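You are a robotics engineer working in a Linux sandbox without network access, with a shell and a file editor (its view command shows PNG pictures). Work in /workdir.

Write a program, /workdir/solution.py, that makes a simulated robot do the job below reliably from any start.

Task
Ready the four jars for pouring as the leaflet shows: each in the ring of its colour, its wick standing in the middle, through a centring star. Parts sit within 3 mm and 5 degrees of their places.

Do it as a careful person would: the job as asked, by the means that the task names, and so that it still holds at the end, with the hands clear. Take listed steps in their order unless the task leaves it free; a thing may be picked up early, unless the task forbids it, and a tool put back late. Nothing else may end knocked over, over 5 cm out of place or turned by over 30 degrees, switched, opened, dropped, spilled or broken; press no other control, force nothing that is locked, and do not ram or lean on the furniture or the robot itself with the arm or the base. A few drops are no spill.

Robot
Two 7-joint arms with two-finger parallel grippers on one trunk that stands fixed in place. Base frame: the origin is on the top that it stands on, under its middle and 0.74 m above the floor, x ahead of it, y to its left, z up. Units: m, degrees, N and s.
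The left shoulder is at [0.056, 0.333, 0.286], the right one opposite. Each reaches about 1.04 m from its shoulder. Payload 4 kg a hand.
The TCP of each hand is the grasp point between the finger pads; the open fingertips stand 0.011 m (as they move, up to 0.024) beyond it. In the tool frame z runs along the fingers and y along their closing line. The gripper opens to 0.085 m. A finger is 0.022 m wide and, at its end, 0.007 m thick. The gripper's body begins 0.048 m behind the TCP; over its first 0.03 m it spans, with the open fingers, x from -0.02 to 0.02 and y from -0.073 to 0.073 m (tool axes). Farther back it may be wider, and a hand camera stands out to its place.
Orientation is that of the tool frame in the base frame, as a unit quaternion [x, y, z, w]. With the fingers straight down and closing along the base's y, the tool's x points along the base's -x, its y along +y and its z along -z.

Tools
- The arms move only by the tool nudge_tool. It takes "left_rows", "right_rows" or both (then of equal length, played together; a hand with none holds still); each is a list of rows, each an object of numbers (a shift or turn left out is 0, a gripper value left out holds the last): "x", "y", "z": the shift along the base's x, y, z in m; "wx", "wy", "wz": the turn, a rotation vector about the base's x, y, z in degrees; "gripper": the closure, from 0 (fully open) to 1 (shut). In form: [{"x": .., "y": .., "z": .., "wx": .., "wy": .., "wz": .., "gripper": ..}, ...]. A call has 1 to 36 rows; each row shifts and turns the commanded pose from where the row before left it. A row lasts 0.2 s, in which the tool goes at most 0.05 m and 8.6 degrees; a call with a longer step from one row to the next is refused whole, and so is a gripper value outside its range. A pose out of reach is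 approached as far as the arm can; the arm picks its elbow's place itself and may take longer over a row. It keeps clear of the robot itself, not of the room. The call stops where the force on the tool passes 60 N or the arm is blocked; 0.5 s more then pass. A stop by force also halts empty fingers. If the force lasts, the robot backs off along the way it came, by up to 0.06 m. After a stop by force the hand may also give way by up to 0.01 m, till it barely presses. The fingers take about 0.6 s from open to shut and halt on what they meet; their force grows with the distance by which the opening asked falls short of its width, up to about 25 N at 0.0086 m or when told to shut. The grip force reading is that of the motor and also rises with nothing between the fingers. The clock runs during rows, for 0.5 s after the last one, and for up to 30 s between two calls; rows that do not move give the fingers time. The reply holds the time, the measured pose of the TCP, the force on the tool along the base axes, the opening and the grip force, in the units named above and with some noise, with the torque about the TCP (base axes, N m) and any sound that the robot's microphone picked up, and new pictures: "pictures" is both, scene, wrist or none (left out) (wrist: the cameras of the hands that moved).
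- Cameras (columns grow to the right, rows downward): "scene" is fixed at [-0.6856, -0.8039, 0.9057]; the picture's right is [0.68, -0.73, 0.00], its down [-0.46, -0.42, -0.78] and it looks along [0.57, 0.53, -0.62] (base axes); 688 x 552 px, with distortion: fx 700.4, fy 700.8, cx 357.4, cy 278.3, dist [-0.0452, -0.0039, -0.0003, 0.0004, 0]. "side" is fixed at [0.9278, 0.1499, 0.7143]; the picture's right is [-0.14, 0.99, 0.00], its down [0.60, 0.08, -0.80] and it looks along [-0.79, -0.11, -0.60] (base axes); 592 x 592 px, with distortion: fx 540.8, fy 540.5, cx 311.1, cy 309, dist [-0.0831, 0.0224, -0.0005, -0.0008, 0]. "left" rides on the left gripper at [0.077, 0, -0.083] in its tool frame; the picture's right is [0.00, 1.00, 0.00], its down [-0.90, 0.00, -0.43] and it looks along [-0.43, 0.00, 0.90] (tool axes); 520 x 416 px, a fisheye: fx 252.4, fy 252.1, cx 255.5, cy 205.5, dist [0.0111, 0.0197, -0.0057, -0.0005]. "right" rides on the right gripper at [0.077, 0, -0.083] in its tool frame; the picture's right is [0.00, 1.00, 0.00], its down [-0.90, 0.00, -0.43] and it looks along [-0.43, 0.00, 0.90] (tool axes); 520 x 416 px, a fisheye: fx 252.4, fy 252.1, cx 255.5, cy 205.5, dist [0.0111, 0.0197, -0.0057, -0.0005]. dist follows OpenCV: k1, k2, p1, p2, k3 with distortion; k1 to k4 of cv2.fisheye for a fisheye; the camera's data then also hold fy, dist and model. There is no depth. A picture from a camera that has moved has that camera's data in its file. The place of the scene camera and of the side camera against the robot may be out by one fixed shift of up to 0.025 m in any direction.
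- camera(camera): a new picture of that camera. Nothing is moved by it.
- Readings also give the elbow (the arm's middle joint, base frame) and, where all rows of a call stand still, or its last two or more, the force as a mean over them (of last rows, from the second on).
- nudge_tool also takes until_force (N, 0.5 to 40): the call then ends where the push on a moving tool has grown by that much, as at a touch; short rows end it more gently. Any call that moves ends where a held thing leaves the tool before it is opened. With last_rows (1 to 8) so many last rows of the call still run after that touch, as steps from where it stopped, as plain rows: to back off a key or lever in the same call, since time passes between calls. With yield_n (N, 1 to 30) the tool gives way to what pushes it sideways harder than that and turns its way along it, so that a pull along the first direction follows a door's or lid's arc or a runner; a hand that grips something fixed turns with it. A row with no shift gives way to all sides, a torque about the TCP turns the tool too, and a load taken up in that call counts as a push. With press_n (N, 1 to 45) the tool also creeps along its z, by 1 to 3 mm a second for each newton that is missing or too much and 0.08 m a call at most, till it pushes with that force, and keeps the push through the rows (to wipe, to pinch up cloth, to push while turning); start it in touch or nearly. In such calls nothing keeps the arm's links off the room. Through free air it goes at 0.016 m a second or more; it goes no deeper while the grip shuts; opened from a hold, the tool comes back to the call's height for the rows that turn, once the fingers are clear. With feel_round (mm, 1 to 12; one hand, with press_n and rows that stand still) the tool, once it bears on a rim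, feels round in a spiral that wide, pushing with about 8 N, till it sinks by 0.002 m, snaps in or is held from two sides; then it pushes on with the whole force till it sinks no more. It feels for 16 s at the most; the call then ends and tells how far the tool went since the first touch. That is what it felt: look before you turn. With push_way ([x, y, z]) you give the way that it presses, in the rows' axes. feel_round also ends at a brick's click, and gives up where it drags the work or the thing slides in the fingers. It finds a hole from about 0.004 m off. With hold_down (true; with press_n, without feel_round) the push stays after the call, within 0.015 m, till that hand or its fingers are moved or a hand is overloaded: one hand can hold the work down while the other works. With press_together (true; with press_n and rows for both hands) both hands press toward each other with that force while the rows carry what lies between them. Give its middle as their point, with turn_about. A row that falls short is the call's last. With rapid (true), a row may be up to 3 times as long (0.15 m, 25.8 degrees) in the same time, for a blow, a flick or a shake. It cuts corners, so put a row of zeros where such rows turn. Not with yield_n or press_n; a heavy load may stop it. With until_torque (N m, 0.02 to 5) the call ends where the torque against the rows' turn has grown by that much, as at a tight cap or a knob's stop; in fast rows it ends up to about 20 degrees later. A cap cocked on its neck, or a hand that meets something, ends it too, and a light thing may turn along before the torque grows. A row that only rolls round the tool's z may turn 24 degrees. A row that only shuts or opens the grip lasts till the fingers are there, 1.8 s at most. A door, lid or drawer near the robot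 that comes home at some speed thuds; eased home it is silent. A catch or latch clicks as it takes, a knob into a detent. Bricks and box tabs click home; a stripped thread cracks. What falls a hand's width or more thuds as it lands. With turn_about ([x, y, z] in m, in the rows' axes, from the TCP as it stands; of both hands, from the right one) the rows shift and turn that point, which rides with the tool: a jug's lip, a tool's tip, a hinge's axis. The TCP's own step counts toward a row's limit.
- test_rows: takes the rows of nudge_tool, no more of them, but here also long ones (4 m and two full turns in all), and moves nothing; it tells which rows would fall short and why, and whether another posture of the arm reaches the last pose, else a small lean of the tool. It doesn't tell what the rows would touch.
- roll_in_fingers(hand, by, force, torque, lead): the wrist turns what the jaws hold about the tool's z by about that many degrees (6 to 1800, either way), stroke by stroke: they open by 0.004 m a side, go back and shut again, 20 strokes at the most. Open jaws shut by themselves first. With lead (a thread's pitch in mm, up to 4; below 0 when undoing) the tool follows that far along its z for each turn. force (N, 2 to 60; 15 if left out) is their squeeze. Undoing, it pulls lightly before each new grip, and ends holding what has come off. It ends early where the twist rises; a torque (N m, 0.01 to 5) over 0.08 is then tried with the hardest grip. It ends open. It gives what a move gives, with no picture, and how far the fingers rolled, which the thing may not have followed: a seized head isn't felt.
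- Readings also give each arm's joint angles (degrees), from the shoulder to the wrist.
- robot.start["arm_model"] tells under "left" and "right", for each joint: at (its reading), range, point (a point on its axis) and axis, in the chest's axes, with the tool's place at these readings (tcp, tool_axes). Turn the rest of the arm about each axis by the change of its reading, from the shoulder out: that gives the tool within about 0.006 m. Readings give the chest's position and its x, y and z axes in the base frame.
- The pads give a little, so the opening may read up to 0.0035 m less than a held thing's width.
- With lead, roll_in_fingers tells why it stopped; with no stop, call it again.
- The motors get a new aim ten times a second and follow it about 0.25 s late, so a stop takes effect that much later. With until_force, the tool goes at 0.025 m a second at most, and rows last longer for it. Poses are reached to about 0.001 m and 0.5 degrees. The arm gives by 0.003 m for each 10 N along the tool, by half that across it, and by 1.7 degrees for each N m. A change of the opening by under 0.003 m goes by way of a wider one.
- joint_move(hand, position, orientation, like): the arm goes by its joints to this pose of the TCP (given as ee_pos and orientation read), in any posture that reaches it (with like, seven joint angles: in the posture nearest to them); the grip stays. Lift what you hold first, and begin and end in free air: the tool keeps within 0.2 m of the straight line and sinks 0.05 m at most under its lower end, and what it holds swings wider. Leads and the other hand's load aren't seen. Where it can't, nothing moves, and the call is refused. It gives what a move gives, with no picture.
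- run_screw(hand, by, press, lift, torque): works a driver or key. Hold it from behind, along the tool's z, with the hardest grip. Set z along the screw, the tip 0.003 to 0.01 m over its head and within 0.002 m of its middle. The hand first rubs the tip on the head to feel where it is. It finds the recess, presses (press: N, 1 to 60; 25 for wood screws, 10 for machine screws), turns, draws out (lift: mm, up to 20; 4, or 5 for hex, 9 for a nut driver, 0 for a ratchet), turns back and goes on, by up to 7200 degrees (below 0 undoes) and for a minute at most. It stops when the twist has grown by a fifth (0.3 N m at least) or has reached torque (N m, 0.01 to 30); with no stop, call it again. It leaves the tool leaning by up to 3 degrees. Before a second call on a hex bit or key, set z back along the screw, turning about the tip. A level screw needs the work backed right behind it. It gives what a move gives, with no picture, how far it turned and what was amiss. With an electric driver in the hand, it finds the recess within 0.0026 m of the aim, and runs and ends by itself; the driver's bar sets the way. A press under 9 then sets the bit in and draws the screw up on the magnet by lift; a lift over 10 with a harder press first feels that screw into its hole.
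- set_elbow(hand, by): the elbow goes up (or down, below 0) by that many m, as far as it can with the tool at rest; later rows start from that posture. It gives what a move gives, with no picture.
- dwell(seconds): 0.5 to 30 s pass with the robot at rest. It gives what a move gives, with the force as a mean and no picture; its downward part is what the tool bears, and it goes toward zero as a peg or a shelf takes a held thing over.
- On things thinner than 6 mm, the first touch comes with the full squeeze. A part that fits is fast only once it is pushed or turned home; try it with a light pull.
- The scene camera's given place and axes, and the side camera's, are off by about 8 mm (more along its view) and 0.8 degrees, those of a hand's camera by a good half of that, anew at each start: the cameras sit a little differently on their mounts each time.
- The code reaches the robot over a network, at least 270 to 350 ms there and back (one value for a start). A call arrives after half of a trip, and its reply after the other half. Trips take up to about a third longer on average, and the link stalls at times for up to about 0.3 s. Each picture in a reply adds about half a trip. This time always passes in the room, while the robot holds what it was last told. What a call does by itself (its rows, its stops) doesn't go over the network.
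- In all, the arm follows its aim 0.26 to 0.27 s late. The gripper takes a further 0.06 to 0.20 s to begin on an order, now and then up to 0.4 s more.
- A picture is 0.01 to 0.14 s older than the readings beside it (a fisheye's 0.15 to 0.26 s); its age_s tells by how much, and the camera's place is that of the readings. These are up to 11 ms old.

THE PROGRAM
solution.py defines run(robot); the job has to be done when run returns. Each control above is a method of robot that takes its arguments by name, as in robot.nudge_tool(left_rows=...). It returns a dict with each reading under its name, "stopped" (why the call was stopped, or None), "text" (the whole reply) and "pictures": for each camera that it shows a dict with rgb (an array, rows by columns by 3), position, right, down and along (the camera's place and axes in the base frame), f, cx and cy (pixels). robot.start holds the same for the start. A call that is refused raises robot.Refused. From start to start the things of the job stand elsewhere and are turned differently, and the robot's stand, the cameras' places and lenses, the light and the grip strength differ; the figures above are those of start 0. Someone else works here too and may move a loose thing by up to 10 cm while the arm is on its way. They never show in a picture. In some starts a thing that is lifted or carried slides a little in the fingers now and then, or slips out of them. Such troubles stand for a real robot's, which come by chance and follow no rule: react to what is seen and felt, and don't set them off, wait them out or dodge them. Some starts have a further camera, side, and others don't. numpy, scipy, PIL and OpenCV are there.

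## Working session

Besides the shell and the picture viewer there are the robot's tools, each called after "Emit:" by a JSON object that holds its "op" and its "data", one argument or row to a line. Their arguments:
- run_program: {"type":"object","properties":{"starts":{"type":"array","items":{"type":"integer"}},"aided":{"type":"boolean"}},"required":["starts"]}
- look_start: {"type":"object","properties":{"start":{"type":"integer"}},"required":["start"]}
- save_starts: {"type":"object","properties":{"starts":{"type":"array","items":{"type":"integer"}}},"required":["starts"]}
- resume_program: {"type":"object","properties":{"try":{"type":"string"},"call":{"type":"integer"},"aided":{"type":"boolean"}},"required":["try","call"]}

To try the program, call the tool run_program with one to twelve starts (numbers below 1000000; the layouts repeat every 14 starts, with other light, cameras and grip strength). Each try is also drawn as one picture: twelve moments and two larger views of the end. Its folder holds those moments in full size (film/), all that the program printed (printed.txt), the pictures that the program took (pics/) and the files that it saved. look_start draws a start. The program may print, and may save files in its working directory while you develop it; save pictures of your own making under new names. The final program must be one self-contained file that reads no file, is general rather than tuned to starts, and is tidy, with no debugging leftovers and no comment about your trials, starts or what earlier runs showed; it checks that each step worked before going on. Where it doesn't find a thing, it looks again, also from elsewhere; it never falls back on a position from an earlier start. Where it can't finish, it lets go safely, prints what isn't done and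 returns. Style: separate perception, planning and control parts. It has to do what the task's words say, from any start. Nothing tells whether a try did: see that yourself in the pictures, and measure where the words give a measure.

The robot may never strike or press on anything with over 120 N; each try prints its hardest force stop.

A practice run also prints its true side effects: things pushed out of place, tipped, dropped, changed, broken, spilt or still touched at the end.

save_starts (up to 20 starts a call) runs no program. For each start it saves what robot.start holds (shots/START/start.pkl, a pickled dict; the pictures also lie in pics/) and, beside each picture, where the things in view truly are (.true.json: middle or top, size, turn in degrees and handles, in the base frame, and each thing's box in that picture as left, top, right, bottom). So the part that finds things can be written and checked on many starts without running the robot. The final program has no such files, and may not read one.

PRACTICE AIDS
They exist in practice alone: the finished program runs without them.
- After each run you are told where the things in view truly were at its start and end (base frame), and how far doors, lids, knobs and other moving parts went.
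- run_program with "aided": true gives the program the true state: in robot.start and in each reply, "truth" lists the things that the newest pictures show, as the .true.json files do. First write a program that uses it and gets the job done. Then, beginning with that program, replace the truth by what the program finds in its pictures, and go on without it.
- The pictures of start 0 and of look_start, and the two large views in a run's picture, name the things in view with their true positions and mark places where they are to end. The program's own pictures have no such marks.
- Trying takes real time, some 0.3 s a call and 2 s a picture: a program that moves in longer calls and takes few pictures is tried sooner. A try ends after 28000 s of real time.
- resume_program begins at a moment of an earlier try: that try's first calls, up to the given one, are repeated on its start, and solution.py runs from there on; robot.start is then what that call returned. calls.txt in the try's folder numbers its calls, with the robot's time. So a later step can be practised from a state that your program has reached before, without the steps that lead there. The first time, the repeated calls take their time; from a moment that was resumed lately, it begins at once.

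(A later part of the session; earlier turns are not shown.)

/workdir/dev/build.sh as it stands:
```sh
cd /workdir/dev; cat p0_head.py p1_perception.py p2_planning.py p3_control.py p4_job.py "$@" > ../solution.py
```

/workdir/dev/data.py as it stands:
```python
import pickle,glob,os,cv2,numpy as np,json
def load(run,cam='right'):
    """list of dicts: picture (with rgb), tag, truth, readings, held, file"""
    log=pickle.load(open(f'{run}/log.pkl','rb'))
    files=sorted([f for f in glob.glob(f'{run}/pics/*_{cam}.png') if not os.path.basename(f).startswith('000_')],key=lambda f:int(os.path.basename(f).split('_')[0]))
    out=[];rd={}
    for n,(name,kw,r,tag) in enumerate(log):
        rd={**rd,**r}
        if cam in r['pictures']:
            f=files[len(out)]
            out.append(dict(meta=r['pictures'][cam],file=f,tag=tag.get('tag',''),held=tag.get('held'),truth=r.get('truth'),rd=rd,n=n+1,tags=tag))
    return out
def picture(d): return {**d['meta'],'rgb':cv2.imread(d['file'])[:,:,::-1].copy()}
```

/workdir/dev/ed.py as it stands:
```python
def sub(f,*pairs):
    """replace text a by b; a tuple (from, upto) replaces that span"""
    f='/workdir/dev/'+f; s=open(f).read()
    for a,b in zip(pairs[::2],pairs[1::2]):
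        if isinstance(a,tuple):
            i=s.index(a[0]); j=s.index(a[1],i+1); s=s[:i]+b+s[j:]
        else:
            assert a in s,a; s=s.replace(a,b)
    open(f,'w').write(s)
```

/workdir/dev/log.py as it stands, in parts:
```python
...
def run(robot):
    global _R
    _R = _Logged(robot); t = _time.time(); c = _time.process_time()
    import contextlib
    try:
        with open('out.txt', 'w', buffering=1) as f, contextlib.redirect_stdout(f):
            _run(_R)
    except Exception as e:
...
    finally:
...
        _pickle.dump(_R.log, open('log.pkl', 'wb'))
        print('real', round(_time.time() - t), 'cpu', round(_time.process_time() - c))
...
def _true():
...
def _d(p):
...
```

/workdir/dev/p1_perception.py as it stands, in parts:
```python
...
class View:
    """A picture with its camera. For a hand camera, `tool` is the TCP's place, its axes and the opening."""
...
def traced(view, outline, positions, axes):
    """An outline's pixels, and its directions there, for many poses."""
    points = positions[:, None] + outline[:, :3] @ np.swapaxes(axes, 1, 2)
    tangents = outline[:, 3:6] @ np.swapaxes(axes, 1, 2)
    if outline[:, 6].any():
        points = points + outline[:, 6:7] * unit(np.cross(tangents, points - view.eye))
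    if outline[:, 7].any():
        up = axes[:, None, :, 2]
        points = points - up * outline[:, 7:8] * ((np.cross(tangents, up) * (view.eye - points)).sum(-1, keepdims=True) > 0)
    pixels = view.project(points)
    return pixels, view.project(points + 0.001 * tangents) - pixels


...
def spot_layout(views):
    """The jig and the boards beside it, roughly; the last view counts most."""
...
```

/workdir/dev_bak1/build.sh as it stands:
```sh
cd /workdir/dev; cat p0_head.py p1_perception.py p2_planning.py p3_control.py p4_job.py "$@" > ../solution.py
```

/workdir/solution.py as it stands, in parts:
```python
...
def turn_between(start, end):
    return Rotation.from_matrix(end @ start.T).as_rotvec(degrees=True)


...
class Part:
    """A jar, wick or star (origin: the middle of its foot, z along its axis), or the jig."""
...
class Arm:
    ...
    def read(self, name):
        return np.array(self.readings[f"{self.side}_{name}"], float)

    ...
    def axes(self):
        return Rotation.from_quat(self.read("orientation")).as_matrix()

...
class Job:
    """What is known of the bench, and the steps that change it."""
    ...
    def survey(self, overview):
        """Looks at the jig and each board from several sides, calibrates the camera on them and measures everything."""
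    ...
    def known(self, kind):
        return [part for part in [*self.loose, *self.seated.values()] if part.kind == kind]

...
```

Emit:
{"op": "run_program", "data": {
  "starts": [18,44,47,49,50,55],
  "aided": true
}}

```text
start 18: the program crashed; ended at 27 s after 14 calls; force stops 0; side effects: none; picture: runs/012_start18/film.png
truly, at the start (base frame, m): pouring jig middle [-0.003, -0.185, 0.014], turned 47.0 degrees; class jar middle [-0.223, -0.337, 0.04], turned 49.0 degrees; tabbed wick middle [0.269, -0.049, 0.057], turned 49.0 degrees; centring star middle [0.31, 0.008, 0.022], turned 49.0 degrees; class jar middle [-0.206, -0.499, 0.04], turned 49.0 degrees; tabbed wick middle [0.219, -0.006, 0.057], turned 49.0 degrees; centring star middle [0.305, 0.102, 0.022], turned 74.0 degrees; class jar middle [-0.296, -0.419, 0.04], turned 49.0 degrees; tabbed wick middle [0.169, 0.037, 0.057], turned 49.0 degrees; centring star middle [0.209, 0.089, 0.022], turned 99.0 degrees; class jar middle [-0.133, -0.416, 0.04], turned 49.0 degrees; tabbed wick middle [0.119, 0.081, 0.057], turned 49.0 degrees; centring star middle [0.206, 0.183, 0.022], turned 124.0 degrees; wick board middle [0.237, 0.065, 0.005], turned 49.0 degrees
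truly, at the end (base frame, m): pouring jig middle [-0.003, -0.185, 0.014], turned 47.0 degrees; class jar middle [-0.223, -0.337, 0.04], turned 49.0 degrees; tabbed wick middle [0.269, -0.049, 0.057], turned 49.0 degrees; centring star middle [0.31, 0.008, 0.022], turned 49.0 degrees; class jar middle [-0.206, -0.499, 0.04], turned 49.0 degrees; tabbed wick middle [0.219, -0.006, 0.057], turned 49.0 degrees; centring star middle [0.305, 0.102, 0.022], turned 74.0 degrees; class jar middle [-0.296, -0.419, 0.04], turned 49.0 degrees; tabbed wick middle [0.169, 0.037, 0.057], turned 49.0 degrees; centring star middle [0.209, 0.089, 0.022], turned 99.0 degrees; class jar middle [-0.133, -0.416, 0.04], turned 49.0 degrees; tabbed wick middle [0.119, 0.081, 0.057], turned 49.0 degrees; centring star middle [0.206, 0.183, 0.022], turned 124.0 degrees; wicking leaflet middle [-0.287, 0.034, 0.133], turned 42.0 degrees; jar board middle [-0.215, -0.418, 0.005], turned 49.0 degrees
real 45 cpu 2
Traceback (most recent call last):
  File "solution.py", line 1515, in run
    _run(_R)
    ~~~~^^^^
  File "solution.py", line 1475, in run
    job.work()
    ~~~~~~~~^^
  File "solution.py", line 1443, in work
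    self.survey(self.find_layout())
    ~~~~~~~~~~~^^^^^^^^^^^^^^^^^^^^
  File "solution.py", line 1544, in g
    try: r=f(s,*a,**k)
           ~^^^^^^^^^^
  File "solution.py", line 1159, in survey
    self.jig = fit(jig_views[-1:], self.jig, freedoms(0.008, spin=3))
               ~~~^^^^^^^^^^^^^^^^^^^^^^^^^^^^^^^^^^^^^^^^^^^^^^^^^^^
  File "solution.py", line 439, in fit
    elite = amounts[np.argsort(-agreement(views, outline, *placed(amounts), blur))[:count // 8]]
                                ~~~~~~~~~^^^^^^^^^^^^^^^^^^^^^^^^^^^^^^^^^^^^^^^^
  File "solution.py", line 402, in agreement
    pixels, ways = traced(view, outline, positions, axes)
                   ~~~~~~^^^^^^^^^^^^^^^^^^^^^^^^^^^^^^^^
  File "solution.py", line 393, in traced
    points = points - up * outline[:, 7:] * ((np.cross(tangents, up) * (view.eye - points)).sum(-1, keepdims=True) > 0)
                      ~~~^~~~~~~~~~~~~~~~
ValueError: operands could not be broadcast together with shapes (392,1,3) (256,2)

start 44: the program crashed; ended at 23 s after 13 calls; force stops 0; side effects: none; picture: runs/012_start44/film.png
truly, at the start (base frame, m): pouring jig middle [0.04, -0.131, 0.014], turned 41.0 degrees; class jar middle [-0.191, -0.33, 0.04], turned 31.0 degrees; tabbed wick middle [0.324, 0.007, 0.057], turned 37.0 degrees; centring star middle [0.376, 0.055, 0.022], turned 37.0 degrees; class jar middle [-0.223, -0.49, 0.04], turned 31.0 degrees; tabbed wick middle [0.284, 0.06, 0.057], turned 37.0 degrees; centring star middle [0.39, 0.148, 0.022], turned 62.0 degrees; class jar middle [-0.285, -0.388, 0.04], turned 31.0 degrees; tabbed wick middle [0.244, 0.113, 0.057], turned 37.0 degrees; centring star middle [0.293, 0.155, 0.022], turned 87.0 degrees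; class jar middle [-0.129, -0.433, 0.04], turned 31.0 degrees; tabbed wick middle [0.204, 0.165, 0.057], turned 37.0 degrees; centring star middle [0.31, 0.247, 0.022], turned 112.0 degrees; wick board middle [0.316, 0.126, 0.005], turned 37.0 degrees
truly, at the end (base frame, m): pouring jig middle [0.04, -0.131, 0.014], turned 41.0 degrees; class jar middle [-0.191, -0.33, 0.04], turned 31.0 degrees; tabbed wick middle [0.324, 0.007, 0.057], turned 37.0 degrees; centring star middle [0.376, 0.055, 0.022], turned 37.0 degrees; class jar middle [-0.223, -0.49, 0.04], turned 31.0 degrees; tabbed wick middle [0.284, 0.06, 0.057], turned 37.0 degrees; centring star middle [0.39, 0.148, 0.022], turned 62.0 degrees; class jar middle [-0.285, -0.388, 0.04], turned 31.0 degrees; tabbed wick middle [0.244, 0.113, 0.057], turned 37.0 degrees; centring star middle [0.293, 0.155, 0.022], turned 87.0 degrees; class jar middle [-0.129, -0.433, 0.04], turned 31.0 degrees; tabbed wick middle [0.204, 0.165, 0.057], turned 37.0 degrees; centring star middle [0.31, 0.247, 0.022], turned 112.0 degrees; wicking leaflet middle [-0.225, 0.097, 0.133], turned 58.0 degrees
real 38 cpu 2
Traceback (most recent call last):
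  File "solution.py", line 1515, in run
    _run(_R)
    ~~~~^^^^
  File "solution.py", line 1475, in run
    job.work()
    ~~~~~~~~^^
  File "solution.py", line 1443, in work
    self.survey(self.find_layout())
    ~~~~~~~~~~~^^^^^^^^^^^^^^^^^^^^
  File "solution.py", line 1544, in g
    try: r=f(s,*a,**k)
           ~^^^^^^^^^^
  File "solution.py", line 1159, in survey
    self.jig = fit(jig_views[-1:], self.jig, freedoms(0.008, spin=3))
               ~~~^^^^^^^^^^^^^^^^^^^^^^^^^^^^^^^^^^^^^^^^^^^^^^^^^^^
  File "solution.py", line 439, in fit
    elite = amounts[np.argsort(-agreement(views, outline, *placed(amounts), blur))[:count // 8]]
                                ~~~~~~~~~^^^^^^^^^^^^^^^^^^^^^^^^^^^^^^^^^^^^^^^^
  File "solution.py", line 402, in agreement
    pixels, ways = traced(view, outline, positions, axes)
                   ~~~~~~^^^^^^^^^^^^^^^^^^^^^^^^^^^^^^^^
  File "solution.py", line 393, in traced
    points = points - up * outline[:, 7:] * ((np.cross(tangents, up) * (view.eye - points)).sum(-1, keepdims=True) > 0)
                      ~~~^~~~~~~~~~~~~~~~
ValueError: operands could not be broadcast together with shapes (392,1,3) (256,2)

start 47: the program crashed; ended at 24 s after 13 calls; force stops 0; side effects: none; picture: runs/012_start47/film.png
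truly, at the start (base frame, m): pouring jig middle [0.496, -0.004, 0.014], turned 130.0 degrees; class jar middle [0.69, -0.256, 0.04], turned 125.0 degrees; tabbed wick middle [0.366, 0.239, 0.057], turned 139.0 degrees; centring star middle [0.309, 0.281, 0.022], turned 139.0 degrees; class jar middle [0.851, -0.277, 0.04], turned 125.0 degrees; tabbed wick middle [0.322, 0.19, 0.057], turned 139.0 degrees; centring star middle [0.215, 0.276, 0.022], turned 164.0 degrees; class jar middle [0.753, -0.346, 0.04], turned 125.0 degrees; tabbed wick middle [0.279, 0.14, 0.057], turned 139.0 degrees; centring star middle [0.227, 0.18, 0.022], turned -171.0 degrees; class jar middle [0.788, -0.187, 0.04], turned 125.0 degrees; tabbed wick middle [0.235, 0.09, 0.057], turned 139.0 degrees; centring star middle [0.134, 0.177, 0.022], turned -146.0 degrees; wick board middle [0.252, 0.208, 0.005], turned 139.0 degrees; wicking leaflet middle [0.269, -0.225, 0.133], turned 136.0 degrees
truly, at the end (base frame, m): pouring jig middle [0.496, -0.004, 0.014], turned 130.0 degrees; class jar middle [0.69, -0.256, 0.04], turned 125.0 degrees; tabbed wick middle [0.366, 0.239, 0.057], turned 139.0 degrees; centring star middle [0.309, 0.281, 0.022], turned 139.0 degrees; class jar middle [0.851, -0.277, 0.04], turned 125.0 degrees; tabbed wick middle [0.322, 0.19, 0.057], turned 139.0 degrees; centring star middle [0.215, 0.276, 0.022], turned 164.0 degrees; class jar middle [0.753, -0.346, 0.04], turned 125.0 degrees; tabbed wick middle [0.279, 0.14, 0.057], turned 139.0 degrees; centring star middle [0.227, 0.18, 0.022], turned -171.0 degrees; class jar middle [0.788, -0.187, 0.04], turned 125.0 degrees; tabbed wick middle [0.235, 0.09, 0.057], turned 139.0 degrees; centring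 star middle [0.134, 0.177, 0.022], turned -146.0 degrees; wicking leaflet middle [0.269, -0.225, 0.133], turned 136.0 degrees; wick board middle [0.252, 0.208, 0.005], turned 139.0 degrees
real 46 cpu 2
Traceback (most recent call last):
  File "solution.py", line 1515, in run
    _run(_R)
    ~~~~^^^^
  File "solution.py", line 1475, in run
    job.work()
    ~~~~~~~~^^
  File "solution.py", line 1443, in work
    self.survey(self.find_layout())
    ~~~~~~~~~~~^^^^^^^^^^^^^^^^^^^^
  File "solution.py", line 1544, in g
    try: r=f(s,*a,**k)
           ~^^^^^^^^^^
  File "solution.py", line 1159, in survey
    self.jig = fit(jig_views[-1:], self.jig, freedoms(0.008, spin=3))
               ~~~^^^^^^^^^^^^^^^^^^^^^^^^^^^^^^^^^^^^^^^^^^^^^^^^^^^
  File "solution.py", line 439, in fit
    elite = amounts[np.argsort(-agreement(views, outline, *placed(amounts), blur))[:count // 8]]
                                ~~~~~~~~~^^^^^^^^^^^^^^^^^^^^^^^^^^^^^^^^^^^^^^^^
  File "solution.py", line 402, in agreement
    pixels, ways = traced(view, outline, positions, axes)
                   ~~~~~~^^^^^^^^^^^^^^^^^^^^^^^^^^^^^^^^
  File "solution.py", line 393, in traced
    points = points - up * outline[:, 7:] * ((np.cross(tangents, up) * (view.eye - points)).sum(-1, keepdims=True) > 0)
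                      ~~~^~~~~~~~~~~~~~~~
ValueError: operands could not be broadcast together with shapes (392,1,3) (256,2)

start 49: the program crashed; ended at 23 s after 14 calls; force stops 0; side effects: none; picture: runs/012_start49/film.png
truly, at the start (base frame, m): pouring jig middle [0.5, 0.015, 0.014], turned 133.0 degrees; class jar middle [0.646, -0.247, 0.04], turned 137.0 degrees; tabbed wick middle [0.352, 0.229, 0.057], turned 132.0 degrees; centring star middle [0.301, 0.277, 0.022], turned 132.0 degrees; class jar middle [0.808, -0.234, 0.04], turned 137.0 degrees; tabbed wick middle [0.303, 0.185, 0.057], turned 132.0 degrees; centring star middle [0.207, 0.283, 0.022], turned 157.0 degrees; class jar middle [0.726, -0.322, 0.04], turned 137.0 degrees; tabbed wick middle [0.254, 0.141, 0.057], turned 132.0 degrees; centring star middle [0.207, 0.186, 0.022], turned -178.0 degrees; class jar middle [0.728, -0.159, 0.04], turned 137.0 degrees; tabbed wick middle [0.205, 0.097, 0.057], turned 132.0 degrees; centring star middle [0.114, 0.195, 0.022], turned -153.0 degrees; wicking leaflet middle [0.273, -0.226, 0.133], turned 140.0 degrees; wick board middle [0.235, 0.211, 0.005], turned 132.0 degrees
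truly, at the end (base frame, m): pouring jig middle [0.5, 0.015, 0.014], turned 133.0 degrees; class jar middle [0.646, -0.247, 0.04], turned 137.0 degrees; tabbed wick middle [0.352, 0.229, 0.057], turned 132.0 degrees; centring star middle [0.301, 0.277, 0.022], turned 132.0 degrees; class jar middle [0.808, -0.234, 0.04], turned 137.0 degrees; tabbed wick middle [0.303, 0.185, 0.057], turned 132.0 degrees; centring star middle [0.207, 0.283, 0.022], turned 157.0 degrees; class jar middle [0.726, -0.322, 0.04], turned 137.0 degrees; tabbed wick middle [0.254, 0.141, 0.057], turned 132.0 degrees; centring star middle [0.207, 0.186, 0.022], turned -178.0 degrees; class jar middle [0.728, -0.159, 0.04], turned 137.0 degrees; tabbed wick middle [0.205, 0.097, 0.057], turned 132.0 degrees; centring star middle [0.114, 0.195, 0.022], turned -153.0 degrees; wicking leaflet middle [0.273, -0.226, 0.133], turned 140.0 degrees; wick board middle [0.235, 0.211, 0.005], turned 132.0 degrees
real 41 cpu 2
Traceback (most recent call last):
  File "solution.py", line 1515, in run
    _run(_R)
    ~~~~^^^^
  File "solution.py", line 1475, in run
    job.work()
    ~~~~~~~~^^
  File "solution.py", line 1443, in work
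    self.survey(self.find_layout())
    ~~~~~~~~~~~^^^^^^^^^^^^^^^^^^^^
  File "solution.py", line 1544, in g
    try: r=f(s,*a,**k)
           ~^^^^^^^^^^
  File "solution.py", line 1159, in survey
    self.jig = fit(jig_views[-1:], self.jig, freedoms(0.008, spin=3))
               ~~~^^^^^^^^^^^^^^^^^^^^^^^^^^^^^^^^^^^^^^^^^^^^^^^^^^^
  File "solution.py", line 439, in fit
    elite = amounts[np.argsort(-agreement(views, outline, *placed(amounts), blur))[:count // 8]]
                                ~~~~~~~~~^^^^^^^^^^^^^^^^^^^^^^^^^^^^^^^^^^^^^^^^
  File "solution.py", line 402, in agreement
    pixels, ways = traced(view, outline, positions, axes)
                   ~~~~~~^^^^^^^^^^^^^^^^^^^^^^^^^^^^^^^^
  File "solution.py", line 393, in traced
    points = points - up * outline[:, 7:] * ((np.cross(tangents, up) * (view.eye - points)).sum(-1, keepdims=True) > 0)
                      ~~~^~~~~~~~~~~~~~~~
ValueError: operands could not be broadcast together with shapes (392,1,3) (256,2)

start 50: the program crashed; ended at 23 s after 14 calls; force stops 0; side effects: none; picture: runs/012_start50/film.png
truly, at the start (base frame, m): pouring jig middle [0.5, -0.01, 0.014], turned 117.0 degrees; class jar middle [0.678, -0.243, 0.04], turned 134.0 degrees; tabbed wick middle [0.371, 0.238, 0.057], turned 130.0 degrees; centring star middle [0.32, 0.287, 0.022], turned 130.0 degrees; class jar middle [0.84, -0.238, 0.04], turned 134.0 degrees; tabbed wick middle [0.32, 0.195, 0.057], turned 130.0 degrees; centring star middle [0.227, 0.296, 0.022], turned 155.0 degrees; class jar middle [0.755, -0.322, 0.04], turned 134.0 degrees; tabbed wick middle [0.27, 0.153, 0.057], turned 130.0 degrees; centring star middle [0.225, 0.199, 0.022], turned -180.0 degrees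; class jar middle [0.764, -0.159, 0.04], turned 134.0 degrees; tabbed wick middle [0.219, 0.11, 0.057], turned 130.0 degrees; centring star middle [0.132, 0.211, 0.022], turned -155.0 degrees; wicking leaflet middle [0.247, -0.183, 0.133], turned 129.0 degrees; wick board middle [0.253, 0.223, 0.005], turned 130.0 degrees
truly, at the end (base frame, m): pouring jig middle [0.5, -0.01, 0.014], turned 117.0 degrees; class jar middle [0.678, -0.243, 0.04], turned 134.0 degrees; tabbed wick middle [0.371, 0.238, 0.057], turned 130.0 degrees; centring star middle [0.32, 0.287, 0.022], turned 130.0 degrees; class jar middle [0.84, -0.238, 0.04], turned 134.0 degrees; tabbed wick middle [0.32, 0.195, 0.057], turned 130.0 degrees; centring star middle [0.227, 0.296, 0.022], turned 155.0 degrees; class jar middle [0.755, -0.322, 0.04], turned 134.0 degrees; tabbed wick middle [0.27, 0.153, 0.057], turned 130.0 degrees; centring star middle [0.225, 0.199, 0.022], turned -180.0 degrees; class jar middle [0.764, -0.159, 0.04], turned 134.0 degrees; tabbed wick middle [0.219, 0.11, 0.057], turned 130.0 degrees; centring star middle [0.132, 0.211, 0.022], turned -155.0 degrees; wicking leaflet middle [0.247, -0.183, 0.133], turned 129.0 degrees; wick board middle [0.253, 0.223, 0.005], turned 130.0 degrees
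real 44 cpu 2
Traceback (most recent call last):
  File "solution.py", line 1515, in run
    _run(_R)
    ~~~~^^^^
  File "solution.py", line 1475, in run
    job.work()
    ~~~~~~~~^^
  File "solution.py", line 1443, in work
    self.survey(self.find_layout())
    ~~~~~~~~~~~^^^^^^^^^^^^^^^^^^^^
  File "solution.py", line 1544, in g
    try: r=f(s,*a,**k)
           ~^^^^^^^^^^
  File "solution.py", line 1159, in survey
    self.jig = fit(jig_views[-1:], self.jig, freedoms(0.008, spin=3))
               ~~~^^^^^^^^^^^^^^^^^^^^^^^^^^^^^^^^^^^^^^^^^^^^^^^^^^^
  File "solution.py", line 439, in fit
    elite = amounts[np.argsort(-agreement(views, outline, *placed(amounts), blur))[:count // 8]]
                                ~~~~~~~~~^^^^^^^^^^^^^^^^^^^^^^^^^^^^^^^^^^^^^^^^
  File "solution.py", line 402, in agreement
    pixels, ways = traced(view, outline, positions, axes)
                   ~~~~~~^^^^^^^^^^^^^^^^^^^^^^^^^^^^^^^^
  File "solution.py", line 393, in traced
    points = points - up * outline[:, 7:] * ((np.cross(tangents, up) * (view.eye - points)).sum(-1, keepdims=True) > 0)
                      ~~~^~~~~~~~~~~~~~~~
ValueError: operands could not be broadcast together with shapes (392,1,3) (256,2)

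start 55: the program crashed; ended at 22 s after 13 calls; force stops 0; side effects: none; picture: runs/012_start55/film.png
truly, at the start (base frame, m): pouring jig middle [0.055, -0.136, 0.014], turned 43.0 degrees; class jar middle [-0.207, -0.311, 0.04], turned 49.0 degrees; tabbed wick middle [0.323, -0.008, 0.057], turned 48.0 degrees; centring star middle [0.365, 0.049, 0.022], turned 48.0 degrees; class jar middle [-0.188, -0.472, 0.04], turned 49.0 degrees; tabbed wick middle [0.274, 0.036, 0.057], turned 48.0 degrees; centring star middle [0.361, 0.143, 0.022], turned 73.0 degrees; class jar middle [-0.279, -0.394, 0.04], turned 49.0 degrees; tabbed wick middle [0.225, 0.08, 0.057], turned 48.0 degrees; centring star middle [0.265, 0.131, 0.022], turned 98.0 degrees; class jar middle [-0.116, -0.389, 0.04], turned 49.0 degrees; tabbed wick middle [0.176, 0.124, 0.057], turned 48.0 degrees; centring star middle [0.263, 0.225, 0.022], turned 123.0 degrees; wick board middle [0.293, 0.107, 0.005], turned 48.0 degrees
truly, at the end (base frame, m): pouring jig middle [0.055, -0.136, 0.014], turned 43.0 degrees; class jar middle [-0.207, -0.311, 0.04], turned 49.0 degrees; tabbed wick middle [0.323, -0.008, 0.057], turned 48.0 degrees; centring star middle [0.365, 0.049, 0.022], turned 48.0 degrees; class jar middle [-0.188, -0.472, 0.04], turned 49.0 degrees; tabbed wick middle [0.274, 0.036, 0.057], turned 48.0 degrees; centring star middle [0.361, 0.143, 0.022], turned 73.0 degrees; class jar middle [-0.279, -0.394, 0.04], turned 49.0 degrees; tabbed wick middle [0.225, 0.08, 0.057], turned 48.0 degrees; centring star middle [0.265, 0.131, 0.022], turned 98.0 degrees; class jar middle [-0.116, -0.389, 0.04], turned 49.0 degrees; tabbed wick middle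 [0.176, 0.124, 0.057], turned 48.0 degrees; centring star middle [0.263, 0.225, 0.022], turned 123.0 degrees; wicking leaflet middle [-0.242, 0.081, 0.133], turned 45.0 degrees
real 56 cpu 2
Traceback (most recent call last):
  File "solution.py", line 1515, in run
    _run(_R)
    ~~~~^^^^
  File "solution.py", line 1475, in run
    job.work()
    ~~~~~~~~^^
  File "solution.py", line 1443, in work
    self.survey(self.find_layout())
    ~~~~~~~~~~~^^^^^^^^^^^^^^^^^^^^
  File "solution.py", line 1544, in g
    try: r=f(s,*a,**k)
           ~^^^^^^^^^^
  File "solution.py", line 1159, in survey
    self.jig = fit(jig_views[-1:], self.jig, freedoms(0.008, spin=3))
               ~~~^^^^^^^^^^^^^^^^^^^^^^^^^^^^^^^^^^^^^^^^^^^^^^^^^^^
  File "solution.py", line 439, in fit
    elite = amounts[np.argsort(-agreement(views, outline, *placed(amounts), blur))[:count // 8]]
                                ~~~~~~~~~^^^^^^^^^^^^^^^^^^^^^^^^^^^^^^^^^^^^^^^^
  File "solution.py", line 402, in agreement
    pixels, ways = traced(view, outline, positions, axes)
                   ~~~~~~^^^^^^^^^^^^^^^^^^^^^^^^^^^^^^^^
  File "solution.py", line 393, in traced
    points = points - up * outline[:, 7:] * ((np.cross(tangents, up) * (view.eye - points)).sum(-1, keepdims=True) > 0)
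                      ~~~^~~~~~~~~~~~~~~~
ValueError: operands could not be broadcast together with shapes (392,1,3) (256,2)
```

```bash
cd /workdir/dev && python3 - <<'E'
from ed import sub
s=open('p1_perception.py').read()
if 'outline[:, 7:] *' in s: sub('p1_perception.py','outline[:, 7:] *','outline[:, 7:8] *')
s=open('log.py').read()
if 'traceback' not in s:
    sub('log.py','''    finally:
        _pickle''','''    except Exception as e:
        import traceback; traceback.print_exc(file=open('out.txt','a')); print('CRASH',repr(e)[:100])
    finally:
        print(open('out.txt').read().splitlines()[-1][:150])
        _pickle''')
E
sh build.sh log.py; cd ..; cat > tmp/replay.py <<'E'
# replays the recorded pictures of a run through the survey
import os; os.environ['OPENBLAS_NUM_THREADS']='1'
import sys,pickle,json,glob,numpy as np,cv2,io,contextlib
sys.path[:0]=['/workdir','/workdir/dev']
from data import *
import solution as S
from multiprocessing import Pool
def f(run):
    D=load(run); n=int(run.split('start')[1])
    st=pickle.load(open(f'/workdir/shots/{1008+n%14 if n%14<6 else 994+n%14}/start.pkl','rb'))
    m=json.load(open(run+'/pics/000_right.json'))
    class R: start=st; Refused=KeyError; log=[]; clock=0; truth=None
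    T={}
    for d in D[:12]:
        for t in d['truth']: T.setdefault(tuple(t['centre']),t)
    R.truth=list(T.values()); S._R=R
    j=S.Job(R); a=j.arm
    d=D[0]; a.readings.update(d['rd']); c=S.View(picture(d))
    a.mount=np.concatenate([(c.eye-a.position)@a.axes,S.turn_between(np.eye(3),a.axes.T@c.axes)])
    it=iter(D)
    def look(*x,**k):
        d=next(it); a.readings.update(d['rd']); return S.View(picture(d),a.mount,(a.position,a.axes,a.opening))
    j.look_at=look
    V=[look() for d in D if d['tag']=='find_layout']
    j.jig,j.boards=S.spot_layout(V)
    L=[l for l in open(run+'/out.txt') if 'find_layout' in l][0]
    import re
    j.boards=[S.Part('board',np.array(x.split(),float)) for x in re.findall(r'<board  \[(.*?)\]',L)]
    with contextlib.redirect_stdout(io.StringIO()): j.survey(V[-1])
    out=f'{run[-8:]} n{len(j.loose)} '+S._d(j.jig)[-32:]
    for k in S.KINDS:
        E=[min(np.linalg.norm(t.pos-p.pos) for t in S._true() if t.kind==k)*1e3 for p in j.known(k)]
        out+=f' {k} err{max(E):.1f} s{min(p.score for p in j.known(k)):.2f}'
    return out
with Pool(2) as p:
    for s in p.map(f,sorted(glob.glob(f'/workdir/runs/{sys.argv[1]}_*')),1): print(s)
E
time python3 tmp/replay.py 010 2>&1 | tail -12
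```

```text
0_start0 n12 0 err[-0.5  0.3  0. ] tt0 y-0.2> jar err0.5 s0.83 wick err0.6 s0.57 star err0.8 s0.63
_start18 n12 88 err[-0.3 -0.3  0. ] tt0 y0.2> jar err0.6 s0.82 wick err0.7 s0.62 star err1.2 s0.63
_start23 n12 0.89 err[0.3 0.2 0. ] tt0 y-0.5> jar err0.7 s0.78 wick err0.8 s0.64 star err0.5 s0.59
_start27 n12 87 err[-0.3 -0.   0. ] tt0 y0.2> jar err1.1 s0.75 wick err1.0 s0.61 star err1.4 s0.60
0_start6 n12 0.81 err[0.1 0.4 0. ] tt0 y-0.4> jar err0.7 s0.84 wick err0.8 s0.68 star err0.3 s0.67
0_start7 n11 s0.90 err[0.2 0.4 0. ] tt0 y0.1> jar err0.6 s0.81 wick err1.3 s0.61 star err1.5 s0.59
real	0m42.387s
user	1m19.253s
sys	0m1.387s
```

```bash
cd /workdir && sh dev/build.sh log.py x_slip.py
```

```text
(no output)
```

Emit:
{"op": "run_program", "data": {
  "starts": [18,49],
  "aided": true
}}

```text
start 18: the program ran to its end; ended at 914 s after 474 calls; force stops 0; side effects: none; picture: runs/013_start18/film.png
truly, at the start (base frame, m): pouring jig middle [-0.003, -0.185, 0.014], turned 47.0 degrees; class jar middle [-0.223, -0.337, 0.04], turned 49.0 degrees; tabbed wick middle [0.269, -0.049, 0.057], turned 49.0 degrees; centring star middle [0.31, 0.008, 0.022], turned 49.0 degrees; class jar middle [-0.206, -0.499, 0.04], turned 49.0 degrees; tabbed wick middle [0.219, -0.006, 0.057], turned 49.0 degrees; centring star middle [0.305, 0.102, 0.022], turned 74.0 degrees; class jar middle [-0.296, -0.419, 0.04], turned 49.0 degrees; tabbed wick middle [0.169, 0.037, 0.057], turned 49.0 degrees; centring star middle [0.209, 0.089, 0.022], turned 99.0 degrees; class jar middle [-0.133, -0.416, 0.04], turned 49.0 degrees; tabbed wick middle [0.119, 0.081, 0.057], turned 49.0 degrees; centring star middle [0.206, 0.183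, 0.022], turned 124.0 degrees; wick board middle [0.237, 0.065, 0.005], turned 49.0 degrees
truly, at the end (base frame, m): pouring jig middle [-0.003, -0.185, 0.014], turned 47.0 degrees; class jar middle [-0.086, -0.276, 0.045], turned 24.0 degrees; tabbed wick middle [0.269, -0.049, 0.057], turned 49.0 degrees; centring star middle [-0.033, -0.222, 0.081], turned 168.0 degrees; class jar middle [-0.031, -0.216, 0.045], turned 5.0 degrees; tabbed wick middle [-0.031, -0.216, 0.069], turned 108.0 degrees; centring star middle [0.305, 0.102, 0.022], turned 74.0 degrees; class jar middle [0.025, -0.155, 0.045], turned -76.0 degrees; tabbed wick middle [-0.086, -0.275, 0.069], turned 109.0 degrees; centring star middle [-0.088, -0.282, 0.081], turned 167.0 degrees; class jar middle [0.081, -0.096, 0.045], turned -74.0 degrees; tabbed wick middle [0.074, -0.102, 0.069], turned 90.0 degrees; centring star middle [0.206, 0.183, 0.022], turned 124.0 degrees; wicking leaflet middle [-0.287, 0.034, 0.133], turned 42.0 degrees; jar board middle [-0.215, -0.418, 0.005], turned 49.0 degrees
Not done: the wick of the green ring, the wick of the blue ring, the star of the green ring, the star of the blue ring
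real 1327 cpu 226

start 49: the program ran to its end; ended at 1332 s after 754 calls; force stops 0; side effects: none; picture: runs/013_start49/film.png
truly, at the start (base frame, m): pouring jig middle [0.5, 0.015, 0.014], turned 133.0 degrees; class jar middle [0.646, -0.247, 0.04], turned 137.0 degrees; tabbed wick middle [0.352, 0.229, 0.057], turned 132.0 degrees; centring star middle [0.301, 0.277, 0.022], turned 132.0 degrees; class jar middle [0.808, -0.234, 0.04], turned 137.0 degrees; tabbed wick middle [0.303, 0.185, 0.057], turned 132.0 degrees; centring star middle [0.207, 0.283, 0.022], turned 157.0 degrees; class jar middle [0.726, -0.322, 0.04], turned 137.0 degrees; tabbed wick middle [0.254, 0.141, 0.057], turned 132.0 degrees; centring star middle [0.207, 0.186, 0.022], turned -178.0 degrees; class jar middle [0.728, -0.159, 0.04], turned 137.0 degrees; tabbed wick middle [0.205, 0.097, 0.057], turned 132.0 degrees; centring star middle [0.114, 0.195, 0.022], turned -153.0 degrees; wicking leaflet middle [0.273, -0.226, 0.133], turned 140.0 degrees; wick board middle [0.235, 0.211, 0.005], turned 132.0 degrees
truly, at the end (base frame, m): pouring jig middle [0.5, 0.015, 0.014], turned 133.0 degrees; class jar middle [0.584, -0.075, 0.045], turned 150.0 degrees; tabbed wick middle [0.645, -0.255, 0.015], turned -1.0 degrees; centring star middle [0.411, 0.1, 0.081], turned 133.0 degrees; class jar middle [0.528, -0.014, 0.045], turned 120.0 degrees; tabbed wick middle [0.416, 0.105, 0.069], turned -136.0 degrees; centring star middle [0.207, 0.283, 0.022], turned 157.0 degrees; class jar middle [0.472, 0.045, 0.045], turned 103.0 degrees; tabbed wick middle [0.254, 0.141, 0.057], turned 132.0 degrees; centring star middle [0.207, 0.186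, 0.022], turned -178.0 degrees; class jar middle [0.416, 0.106, 0.045], turned 170.0 degrees; tabbed wick middle [0.205, 0.097, 0.057], turned 132.0 degrees; centring star middle [0.114, 0.195, 0.022], turned -153.0 degrees; wicking leaflet middle [0.273, -0.226, 0.133], turned 140.0 degrees; wick board middle [0.235, 0.211, 0.005], turned 132.0 degrees
Not done: the wick of the red ring, the wick of the orange ring, the wick of the green ring, the star of the red ring, the star of the orange ring, th
real 2039 cpu 558
```

```bash
cd /workdir && cat > tmp/ev.sh <<'E'
# events of a run
for r in "$@"; do echo "== $r"; grep -E "DROP|Setback|Stopped|FAILED|examine|take_stock|righting|rim |put_down|Error|Not done|All four" runs/$r/out.txt | sed 's/  */ /g; s/\[ /[/g; s/ \]/]/g' | cut -c1-${W:-200}; done
E
sh tmp/ev.sh 013_start18; sh tmp/ev.sh 013_start49 | head -70
```

```text
== 013_start18
DROP jar [-0.118 -0.273 0.119] [([-0.161, -0.31, 0.04], 0)]
Setback: induced
75 152.1 put_down FAILED
89 173.8 examine <jar [-0.1608 -0.3096 0.009] t0 s0.76 err[0.2 0.4 0.] tt0> -> <jar green [-0.1606 -0.3101 0.009] t0 s0.71 err[0.4 -0.1 0.] tt0> 
89 173.8 take_stock [-0.118 -0.274 0.169] [0, 0, 0] 
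160 272.8 pick FAILED <jar red [-0.2232 -0.3369 0.009] t0 s0.84> <jar red [-0.0872 -0.2758 0.014] t0 s0.00>
Setback: the jar is not where it was
175 294.8 examine <jar [-0.1628 -0.3618 0.009] t0 s0.86 err[-0.8 0.2 0.] tt0> -> <jar red [-0.1625 -0.3619 0.009] t0 s0.80 err[-0.5 0.1 0.] tt0> 
175 294.8 take_stock [-0.225 -0.337 0.154] [0, 0, 0] 
DROP wick [0.026 -0.154 0.187] [([0.068, -0.102, 0.069], 0)]
Setback: induced
268 445.0 put_down FAILED
275 453.0 take_stock [0.026 -0.154 0.187] [0, 1, 0] 
289 502.6 examine <wick [-0.1093 -0.3589 0.0033] t87 s0.71> -> no 
295 515.0 examine <wick [-0.1673 -0.3026 0.0098] t95 s0.58> -> no 
302 559.6 examine <wick [0.047 -0.0154 0.0188] t95 s0.57> -> no 
302 559.6 take_stock [-0.003 -0.186 0.] [0, 1, 0] 
314 596.0 examine <wick [0.1397 -0.1003 0.0106] t102 s0.61> -> no 
314 596.0 take_stock [0.235 0.075 0.009] [0, 1, 0] 
326 634.3 examine <wick [-0.0819 -0.345 0.0188] t95 s0.58> -> no 
332 648.2 examine <wick [-0.1875 -0.5992 0.0218] t110 s0.55> -> no 
332 648.2 take_stock [-0.22 -0.425 0.009] [0, 1, 0] 
342 676.0 inspect FAILED wick green
351 699.0 inspect FAILED wick blue
DROP wick [0.026 -0.153 0.187] [([0.074, -0.102, 0.069], 0)]
Setback: induced
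364 730.2 put_down FAILED
377 748.6 examine <wick [0.0747 -0.102 0.009] t0 s0.51 err[0.7 -0. -12.] tt0> -> <wick [0.0737 -0.1017 0.014] t0 s0.56 err[-0.3 0.3 -7.] tt0> 
377 748.6 take_stock [0.026 -0.153 0.187] [0, 0, 0] 
377 748.6 pick FAILED <wick [0.0737 -0.1017 0.014] t0 s0.56 err[-0.3 0.3 -7.] tt0> <wick green [0.0246 -0.1554 0.021] t0 s0.00>
Setback: there is no clear way within reach
379 757.6 pick FAILED <wick [0.0737 -0.1017 0.014] t0 s0.56 err[-0.3 0.3 -7.] tt0> <wick green [0.0246 -0.1554 0.021] t0 s0.00>
Setback: there is no clear way within reach
381 761.1 pick FAILED <wick [0.0737 -0.1017 0.014] t0 s0.56 err[-0.3 0.3 -7.] tt0> <wick green [0.0246 -0.1554 0.021] t0 s0.00>
Setback: there is no clear way within reach
383 764.7 pick FAILED <wick [0.0737 -0.1017 0.014] t0 s0.56 err[-0.3 0.3 -7.] tt0> <wick green [0.0246 -0.1554 0.021] t0 s0.00>
Setback: there is no clear way within reach
385 768.1 pick FAILED <wick [0.0737 -0.1017 0.014] t0 s0.56 err[-0.3 0.3 -7.] tt0> <wick green [0.0246 -0.1554 0.021] t0 s0.00>
Setback: there is no clear way within reach
387 771.7 pick FAILED <wick [0.0737 -0.1017 0.014] t0 s0.56 err[-0.3 0.3 -7.] tt0> <wick blue [0.0804 -0.0957 0.021] t0 s0.00 err[6.4 6.3 -0.] tt0>
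Setback: there is no clear way within reach
389 775.2 pick FAILED <wick [0.0737 -0.1017 0.014] t0 s0.56 err[-0.3 0.3 -7.] tt0> <wick blue [0.0804 -0.0957 0.021] t0 s0.00 err[6.4 6.3 -0.] tt0>
Setback: there is no clear way within reach
391 778.7 pick FAILED <wick [0.0737 -0.1017 0.014] t0 s0.56 err[-0.3 0.3 -7.] tt0> <wick blue [0.0804 -0.0957 0.021] t0 s0.00 err[6.4 6.3 -0.] tt0>
Setback: there is no clear way within reach
393 782.3 pick FAILED <wick [0.0737 -0.1017 0.014] t0 s0.56 err[-0.3 0.3 -7.] tt0> <wick blue [0.0804 -0.0957 0.021] t0 s0.00 err[6.4 6.3 -0.] tt0>
Setback: there is no clear way within reach
395 785.8 pick FAILED <wick [0.0737 -0.1017 0.014] t0 s0.56 err[-0.3 0.3 -7.] tt0> <wick blue [0.0804 -0.0957 0.021] t0 s0.00 err[6.4 6.3 -0.] tt0>
Setback: there is no clear way within reach
397 789.3 pick FAILED <wick [0.0737 -0.1017 0.014] t0 s0.56 err[-0.3 0.3 -7.] tt0> <wick blue [0.0804 -0.0957 0.021] t0 s0.00 err[6.4 6.3 -0.] tt0>
Setback: there is no clear way within reach
399 792.8 pick FAILED <wick [0.0737 -0.1017 0.014] t0 s0.56 err[-0.3 0.3 -7.] tt0> <wick blue [0.0804 -0.0957 0.021] t0 s0.00 err[6.4 6.3 -0.] tt0>
Setback: there is no clear way within reach
Not done: the wick of the green ring, the wick of the blue ring, the star of the green ring, the star of the blue ring
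== 013_start49
42 89.8 examine <jar [0.8076 -0.2345 0.009] t0 s0.79 err[-0.4 -0.5 0.] tt0> -> <jar orange [0.8076 -0.2341 0.009] t0 s0.69 err[-0.4 -0.1 0.] tt0> 
42 89.8 take_stock [0.718 -0.27 0.19] [0, 0, 0] 
DROP jar [0.577 -0.106 0.122] [([0.615, -0.155, 0.036], 14)]
Setback: induced
84 161.7 put_down FAILED
129 199.5 examine <jar [0.6235 -0.1614 0.0055] t17 s0.76 err[8.5 -6.4 8.5] tt14> -> <jar green [0.6203 -0.1605 0.0048] t15 s0.76 err[5.3 -5.5 7.8] tt14> 
129 199.5 take_stock [0.577 -0.105 0.172] [0, 0, 0] 
 righting <jar green [0.6203 -0.1605 0.0048] t15 s0.76 err[5.3 -5.5 7.8] tt14> to [0.728 -0.16 0.009] 0 0
148 232.3 put_down 
163 258.1 examine <jar [0.7276 -0.1587 0.009] t0 s0.73 err[0.6 -0.7 0.] tt0> -> <jar green [0.7276 -0.1586 0.009] t0 s0.70 err[0.6 -0.6 0.] tt0> 
163 258.1 take_stock [0.728 -0.16 0.009] [0, 0, 0] 
DROP wick [0.556 0.104 0.188] [([0.563, 0.177, 0.003], 98)]
Setback: induced
264 401.5 put_down FAILED
290 438.4 examine <wick [0.5224 0.1499 0.0098] t95 s0.70 merr[-0.8 -1.6 2.6] tt98 y123> -> <wick [0.5226 0.1502 0.0098] t95 s0.64 merr[-0.4 -1.6 2.6] tt98 y122> 
290 438.4 take_stock [0.556 0.104 0.188] [0, 0, 0] 
 righting <wick [0.5226 0.1502 0.0098] t95 s0.64 merr[-0.4 -1.6 2.6] tt98 y122> to [0.646 -0.208 0.019] 95 0
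305 482.8 put_down 
433 560.3 examine FAILED <wick [0.644 -0.2068 0.0188] t95 s0.66 merr[-0.2 0.9 -0.4] tt95 y1> 
444 575.2 examine <wick [0.654 -0.0785 0.0198] t110 s0.53> -> no 
444 575.2 take_stock [0.646 -0.208 0.019] [0, 1, 0] 
552 644.1 examine FAILED <wick [0.6478 -0.308 0.0238] t95 s0.62 merr[0.5 -5.7 4.6] tt95 y-177> 
572 669.4 examine <wick [0.5788 -0.1437 0.0188] t95 s0.60> -> <wick [0.5788 -0.1421 0.0188] t95 s0.54> 
572 669.4 take_stock [0.725 -0.235 0.009] [0, 0, 0] 
572 669.4 set_aside FAILED <wick [0.5788 -0.1421 0.0188] t95 s0.54>
Setback: the wick cannot be gripped where it lies
574 698.6 set_aside FAILED <wick [0.5788 -0.1421 0.0188] t95 s0.54>
Setback: the wick cannot be gripped where it lies
576 722.1 set_aside FAILED <wick [0.5788 -0.1421 0.0188] t95 s0.54>
Setback: the wick cannot be gripped where it lies
578 746.9 set_aside FAILED <wick [0.5788 -0.1421 0.0188] t95 s0.54>
Setback: the wick cannot be gripped where it lies
580 771.6 set_aside FAILED <wick [0.5788 -0.1421 0.0188] t95 s0.54>
Setback: the wick cannot be gripped where it lies
582 795.4 set_aside FAILED <wick [0.5788 -0.1421 0.0188] t95 s0.54>
Setback: the wick cannot be gripped where it lies
584 819.5 set_aside FAILED <wick [0.5788 -0.1421 0.0188] t95 s0.54>
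Setback: the wick cannot be gripped where it lies
586 843.9 set_aside FAILED <wick [0.5788 -0.1421 0.0188] t95 s0.54>
Setback: the wick cannot be gripped where it lies
588 867.9 set_aside FAILED <wick [0.5788 -0.1421 0.0188] t95 s0.54>
Setback: the wick cannot be gripped where it lies
590 891.6 set_aside FAILED <wick [0.5788 -0.1421 0.0188] t95 s0.54>
Setback: the wick cannot be gripped where it lies
592 916.1 set_aside FAILED <wick [0.5788 -0.1421 0.0188] t95 s0.54>
Setback: the wick cannot be gripped where it lies
594 937.8 set_aside FAILED <wick [0.5788 -0.1421 0.0188] t95 s0.54>
Setback: the wick cannot be gripped where it lies
596 961.9 set_aside FAILED <wick [0.5788 -0.1421 0.0188] t95 s0.54>
Setback: the wick cannot be gripped where it lies
598 986.1 set_aside FAILED <wick [0.5788 -0.1421 0.0188] t95 s0.54>
Setback: the wick cannot be gripped where it lies
600 1009.1 set_aside FAILED <wick [0.5788 -0.1421 0.0188] t95 s0.54>
Setback: the wick cannot be gripped where it lies
602 1031.9 set_aside FAILED <wick [0.5788 -0.1421 0.0188] t95 s0.54>
Setback: the wick cannot be gripped where it lies
604 1054.0 set_aside FAILED <wick [0.5788 -0.1421 0.0188] t95 s0.54>
Setback: the wick cannot be gripped where it lies
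606 1077.2 set_aside FAILED <wick [0.5788 -0.1421 0.0188] t95 s0.54>
Setback: the wick cannot be gripped where it lies
608 1101.2 set_aside FAILED <wick [0.5788 -0.1421 0.0188] t95 s0.54>
Setback: the wick cannot be gripped where it lies
DROP wick [0.416 0.104 0.186] [([0.645, -0.255, 0.015], 95), ([0.391, 0.156, 0.048], 0)]
Setback: induced
625 1151.1 put_down FAILED
636 1163.1 take_stock [0.416 0.104 0.186] [0, 1, 0] 
665 1216.5 examine <wick [0.3614 0.1662 0.0098] t95 s0.59> -> no 
665 1216.5 take_stock [0.5 0.015 0.] [0, 1, 0] 
691 1247.0 examine <wick [0.3906 0.1567 0.] t0 s0.49 err[-0.4 0.7 0.] tt0> -> <wick [0.3905 0.1562 0.] t0 s0.51 err[-0.5 0.2 0.] tt0> 
```

```bash
cd /workdir && python3 - <<'E'
import pickle,re,collections
for run in ('013_start49','013_start18'):
    L=pickle.load(open(f'runs/{run}/log.pkl','rb')); c=collections.Counter(); ex={}
    for i,(n,kw,r,t) in enumerate(L):
        if n=='test_rows' and 'fall short' in r['text']:
            k=re.sub(r'[-\d.]{2,}','#',r['text'].split('\n')[0])[:230]; k=re.sub(r'(rows?|to) \d',r'\1 #',k); c[k]+=1; ex[k]=i+1
    for k,v in c.most_common(6): print(v,ex[k],k)
st=pickle.load(open('shots/1000/start.pkl','rb')); print({k:v for k,v in st['arm_model']['right'].items()})
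E
sed -n 306,312p runs/013_start49/calls_full.txt | cut -c1-220
```

```text
23 688 right hand would fall short: row #, #, #, #, #, #, #, #, # (row #: joint 6, 7 at its end (1 is at the shoulder); short by # m and # degrees; another posture of the arm reaches the last pose)
21 516 right hand would fall short: row #, 5, 6, 7, 8, 9, #, #, #, #, # (row #: joint 6, 7 at its end (1 is at the shoulder); short by # m and # degrees; another posture of the arm reaches the last pose)
20 685 right hand would fall short: row #, #, #, #, #, # (row #: joint 6, 7 at its end (1 is at the shoulder); short by # m and # degrees; another posture of the arm reaches the last pose)
17 682 right hand would fall short: row #, #, #, #, # (row #: joint 6, 7 at its end (1 is at the shoulder); short by # m and # degrees; another posture of the arm reaches the last pose)
17 649 right hand would fall short: row #, #, #, #, #, #, # (row #: joint 6, 7 at its end (1 is at the shoulder); short by # m and # degrees; another posture of the arm reaches the last pose)
14 492 right hand would fall short: row #, #, #, #, #, #, #, #, #, # (row #: joint 6, 7 at its end (1 is at the shoulder); short by # m and # degrees; another posture of the arm reaches the last pose)
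3 132 right hand would fall short: row # (row #: the arm would meet the robot's body; short by # m and # degrees; another posture of the arm reaches the last pose)
2 65 right hand would fall short: row #, # (row #: joint 1, 7 at its end (1 is at the shoulder); short by # m and # degrees; another posture of the arm reaches the last pose)
2 116 right hand would fall short: row # (row #: joint 1 at its end (1 is at the shoulder); short by # m and # degrees; another posture of the arm reaches the last pose)
1 66 right hand would fall short: row #, #, # (row #: joint 1, 7 at its end (1 is at the shoulder); short by # m and # degrees; another posture of the arm reaches the last pose)
1 115 right hand would fall short: row #, # (row #: joint 1 at its end (1 is at the shoulder); short by # m and # degrees; another posture of the arm reaches the last pose)
1 133 right hand would fall short: row #, #, #, #, #, #, #, # (row #: the arm would meet the robot's body; short by # m and # degrees; another posture of the arm reaches the last pose)
{'at': [0.13, 21.72, -36.22, 93.42, 13.54, 69.29, 140.76], 'range': [[-175.0, 175.0], [-126.0, 126.0], [-175.0, 175.0], [2.0, 145.0], [-175.0, 175.0], [-117.0, 117.0], [-175.0, 175.0]], 'point': [[0.06, -0.33, -0.1283], [0.06, -0.3354, 0.0], [0.1379, -0.3416, 0.1955], [0.2123, -0.3362, 0.3923], [0.3598, -0.2078, 0.32], [0.4364, -0.145, 0.2826], [0.4364, -0.1449, 0.1151]], 'axis': [[0.0, 0.0, 1.0], [-0.0024, 1.0, 0.0], [-0.3701, -0.0009, -0.929], [-0.5508, 0.8055, 0.2187], [-0.7247, -0.5915, 0.3536], [-0.6324, 0.7746, -0.0003], [-0.0002, 0.0002, 1.0]], 'slides': [False, False, False, False, False, False, False], 'tcp': [0.4364, -0.145, -0.0269], 'tool_axes': [[-1.0, 0.0001, -0.0002], [0.0001, 1.0, -0.0002], [0.0002, -0.0002, -1.0]]}
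306 test_rows 482.8 8 {}       {'every row is in reach': ''} take_stock
307 nudge_tool 485.8 8 {} [0.6233, -0.1945, 0.2018] 0.0847 [-0.2, 0.7, 0.6] [-4.6, 47.0, -39.8, 64.5, -151.5, -77.5, 118.3] [0.3637, -0.3619, 0.576]   take_stock
308 camera 485.8 0 {'camera': 'right'}        take_stock
309 test_rows 485.8 15 {}       {'right hand would fall short': 'row 11, 12, 13, 14, 15 (row 11: joint 6, 7 at its end (1 is at the shoulder); short by 0.004 m and 4.0 degrees; another posture of the arm reaches the last
310 test_rows 485.8 15 {}       {'right hand would fall short': 'row 11, 12, 13, 14, 15 (row 11: joint 6, 7 at its end (1 is at the shoulder); short by 0.005 m and 6.0 degrees; another posture of the arm reaches the last
311 test_rows 485.8 15 {}       {'right hand would fall short': 'row 11, 12, 13, 14, 15 (row 11: joint 6, 7 at its end (1 is at the shoulder); short by 0.009 m and 7.0 degrees; another posture of the arm reaches the last
312 test_rows 485.8 17 {}       {'right hand would fall short': 'row 11, 12, 13, 14, 15, 16, 17 (row 11: joint 6, 7 at its end (1 is at the shoulder); short by 0.002 m and 6.0 degrees; another posture of the arm reaches 
```

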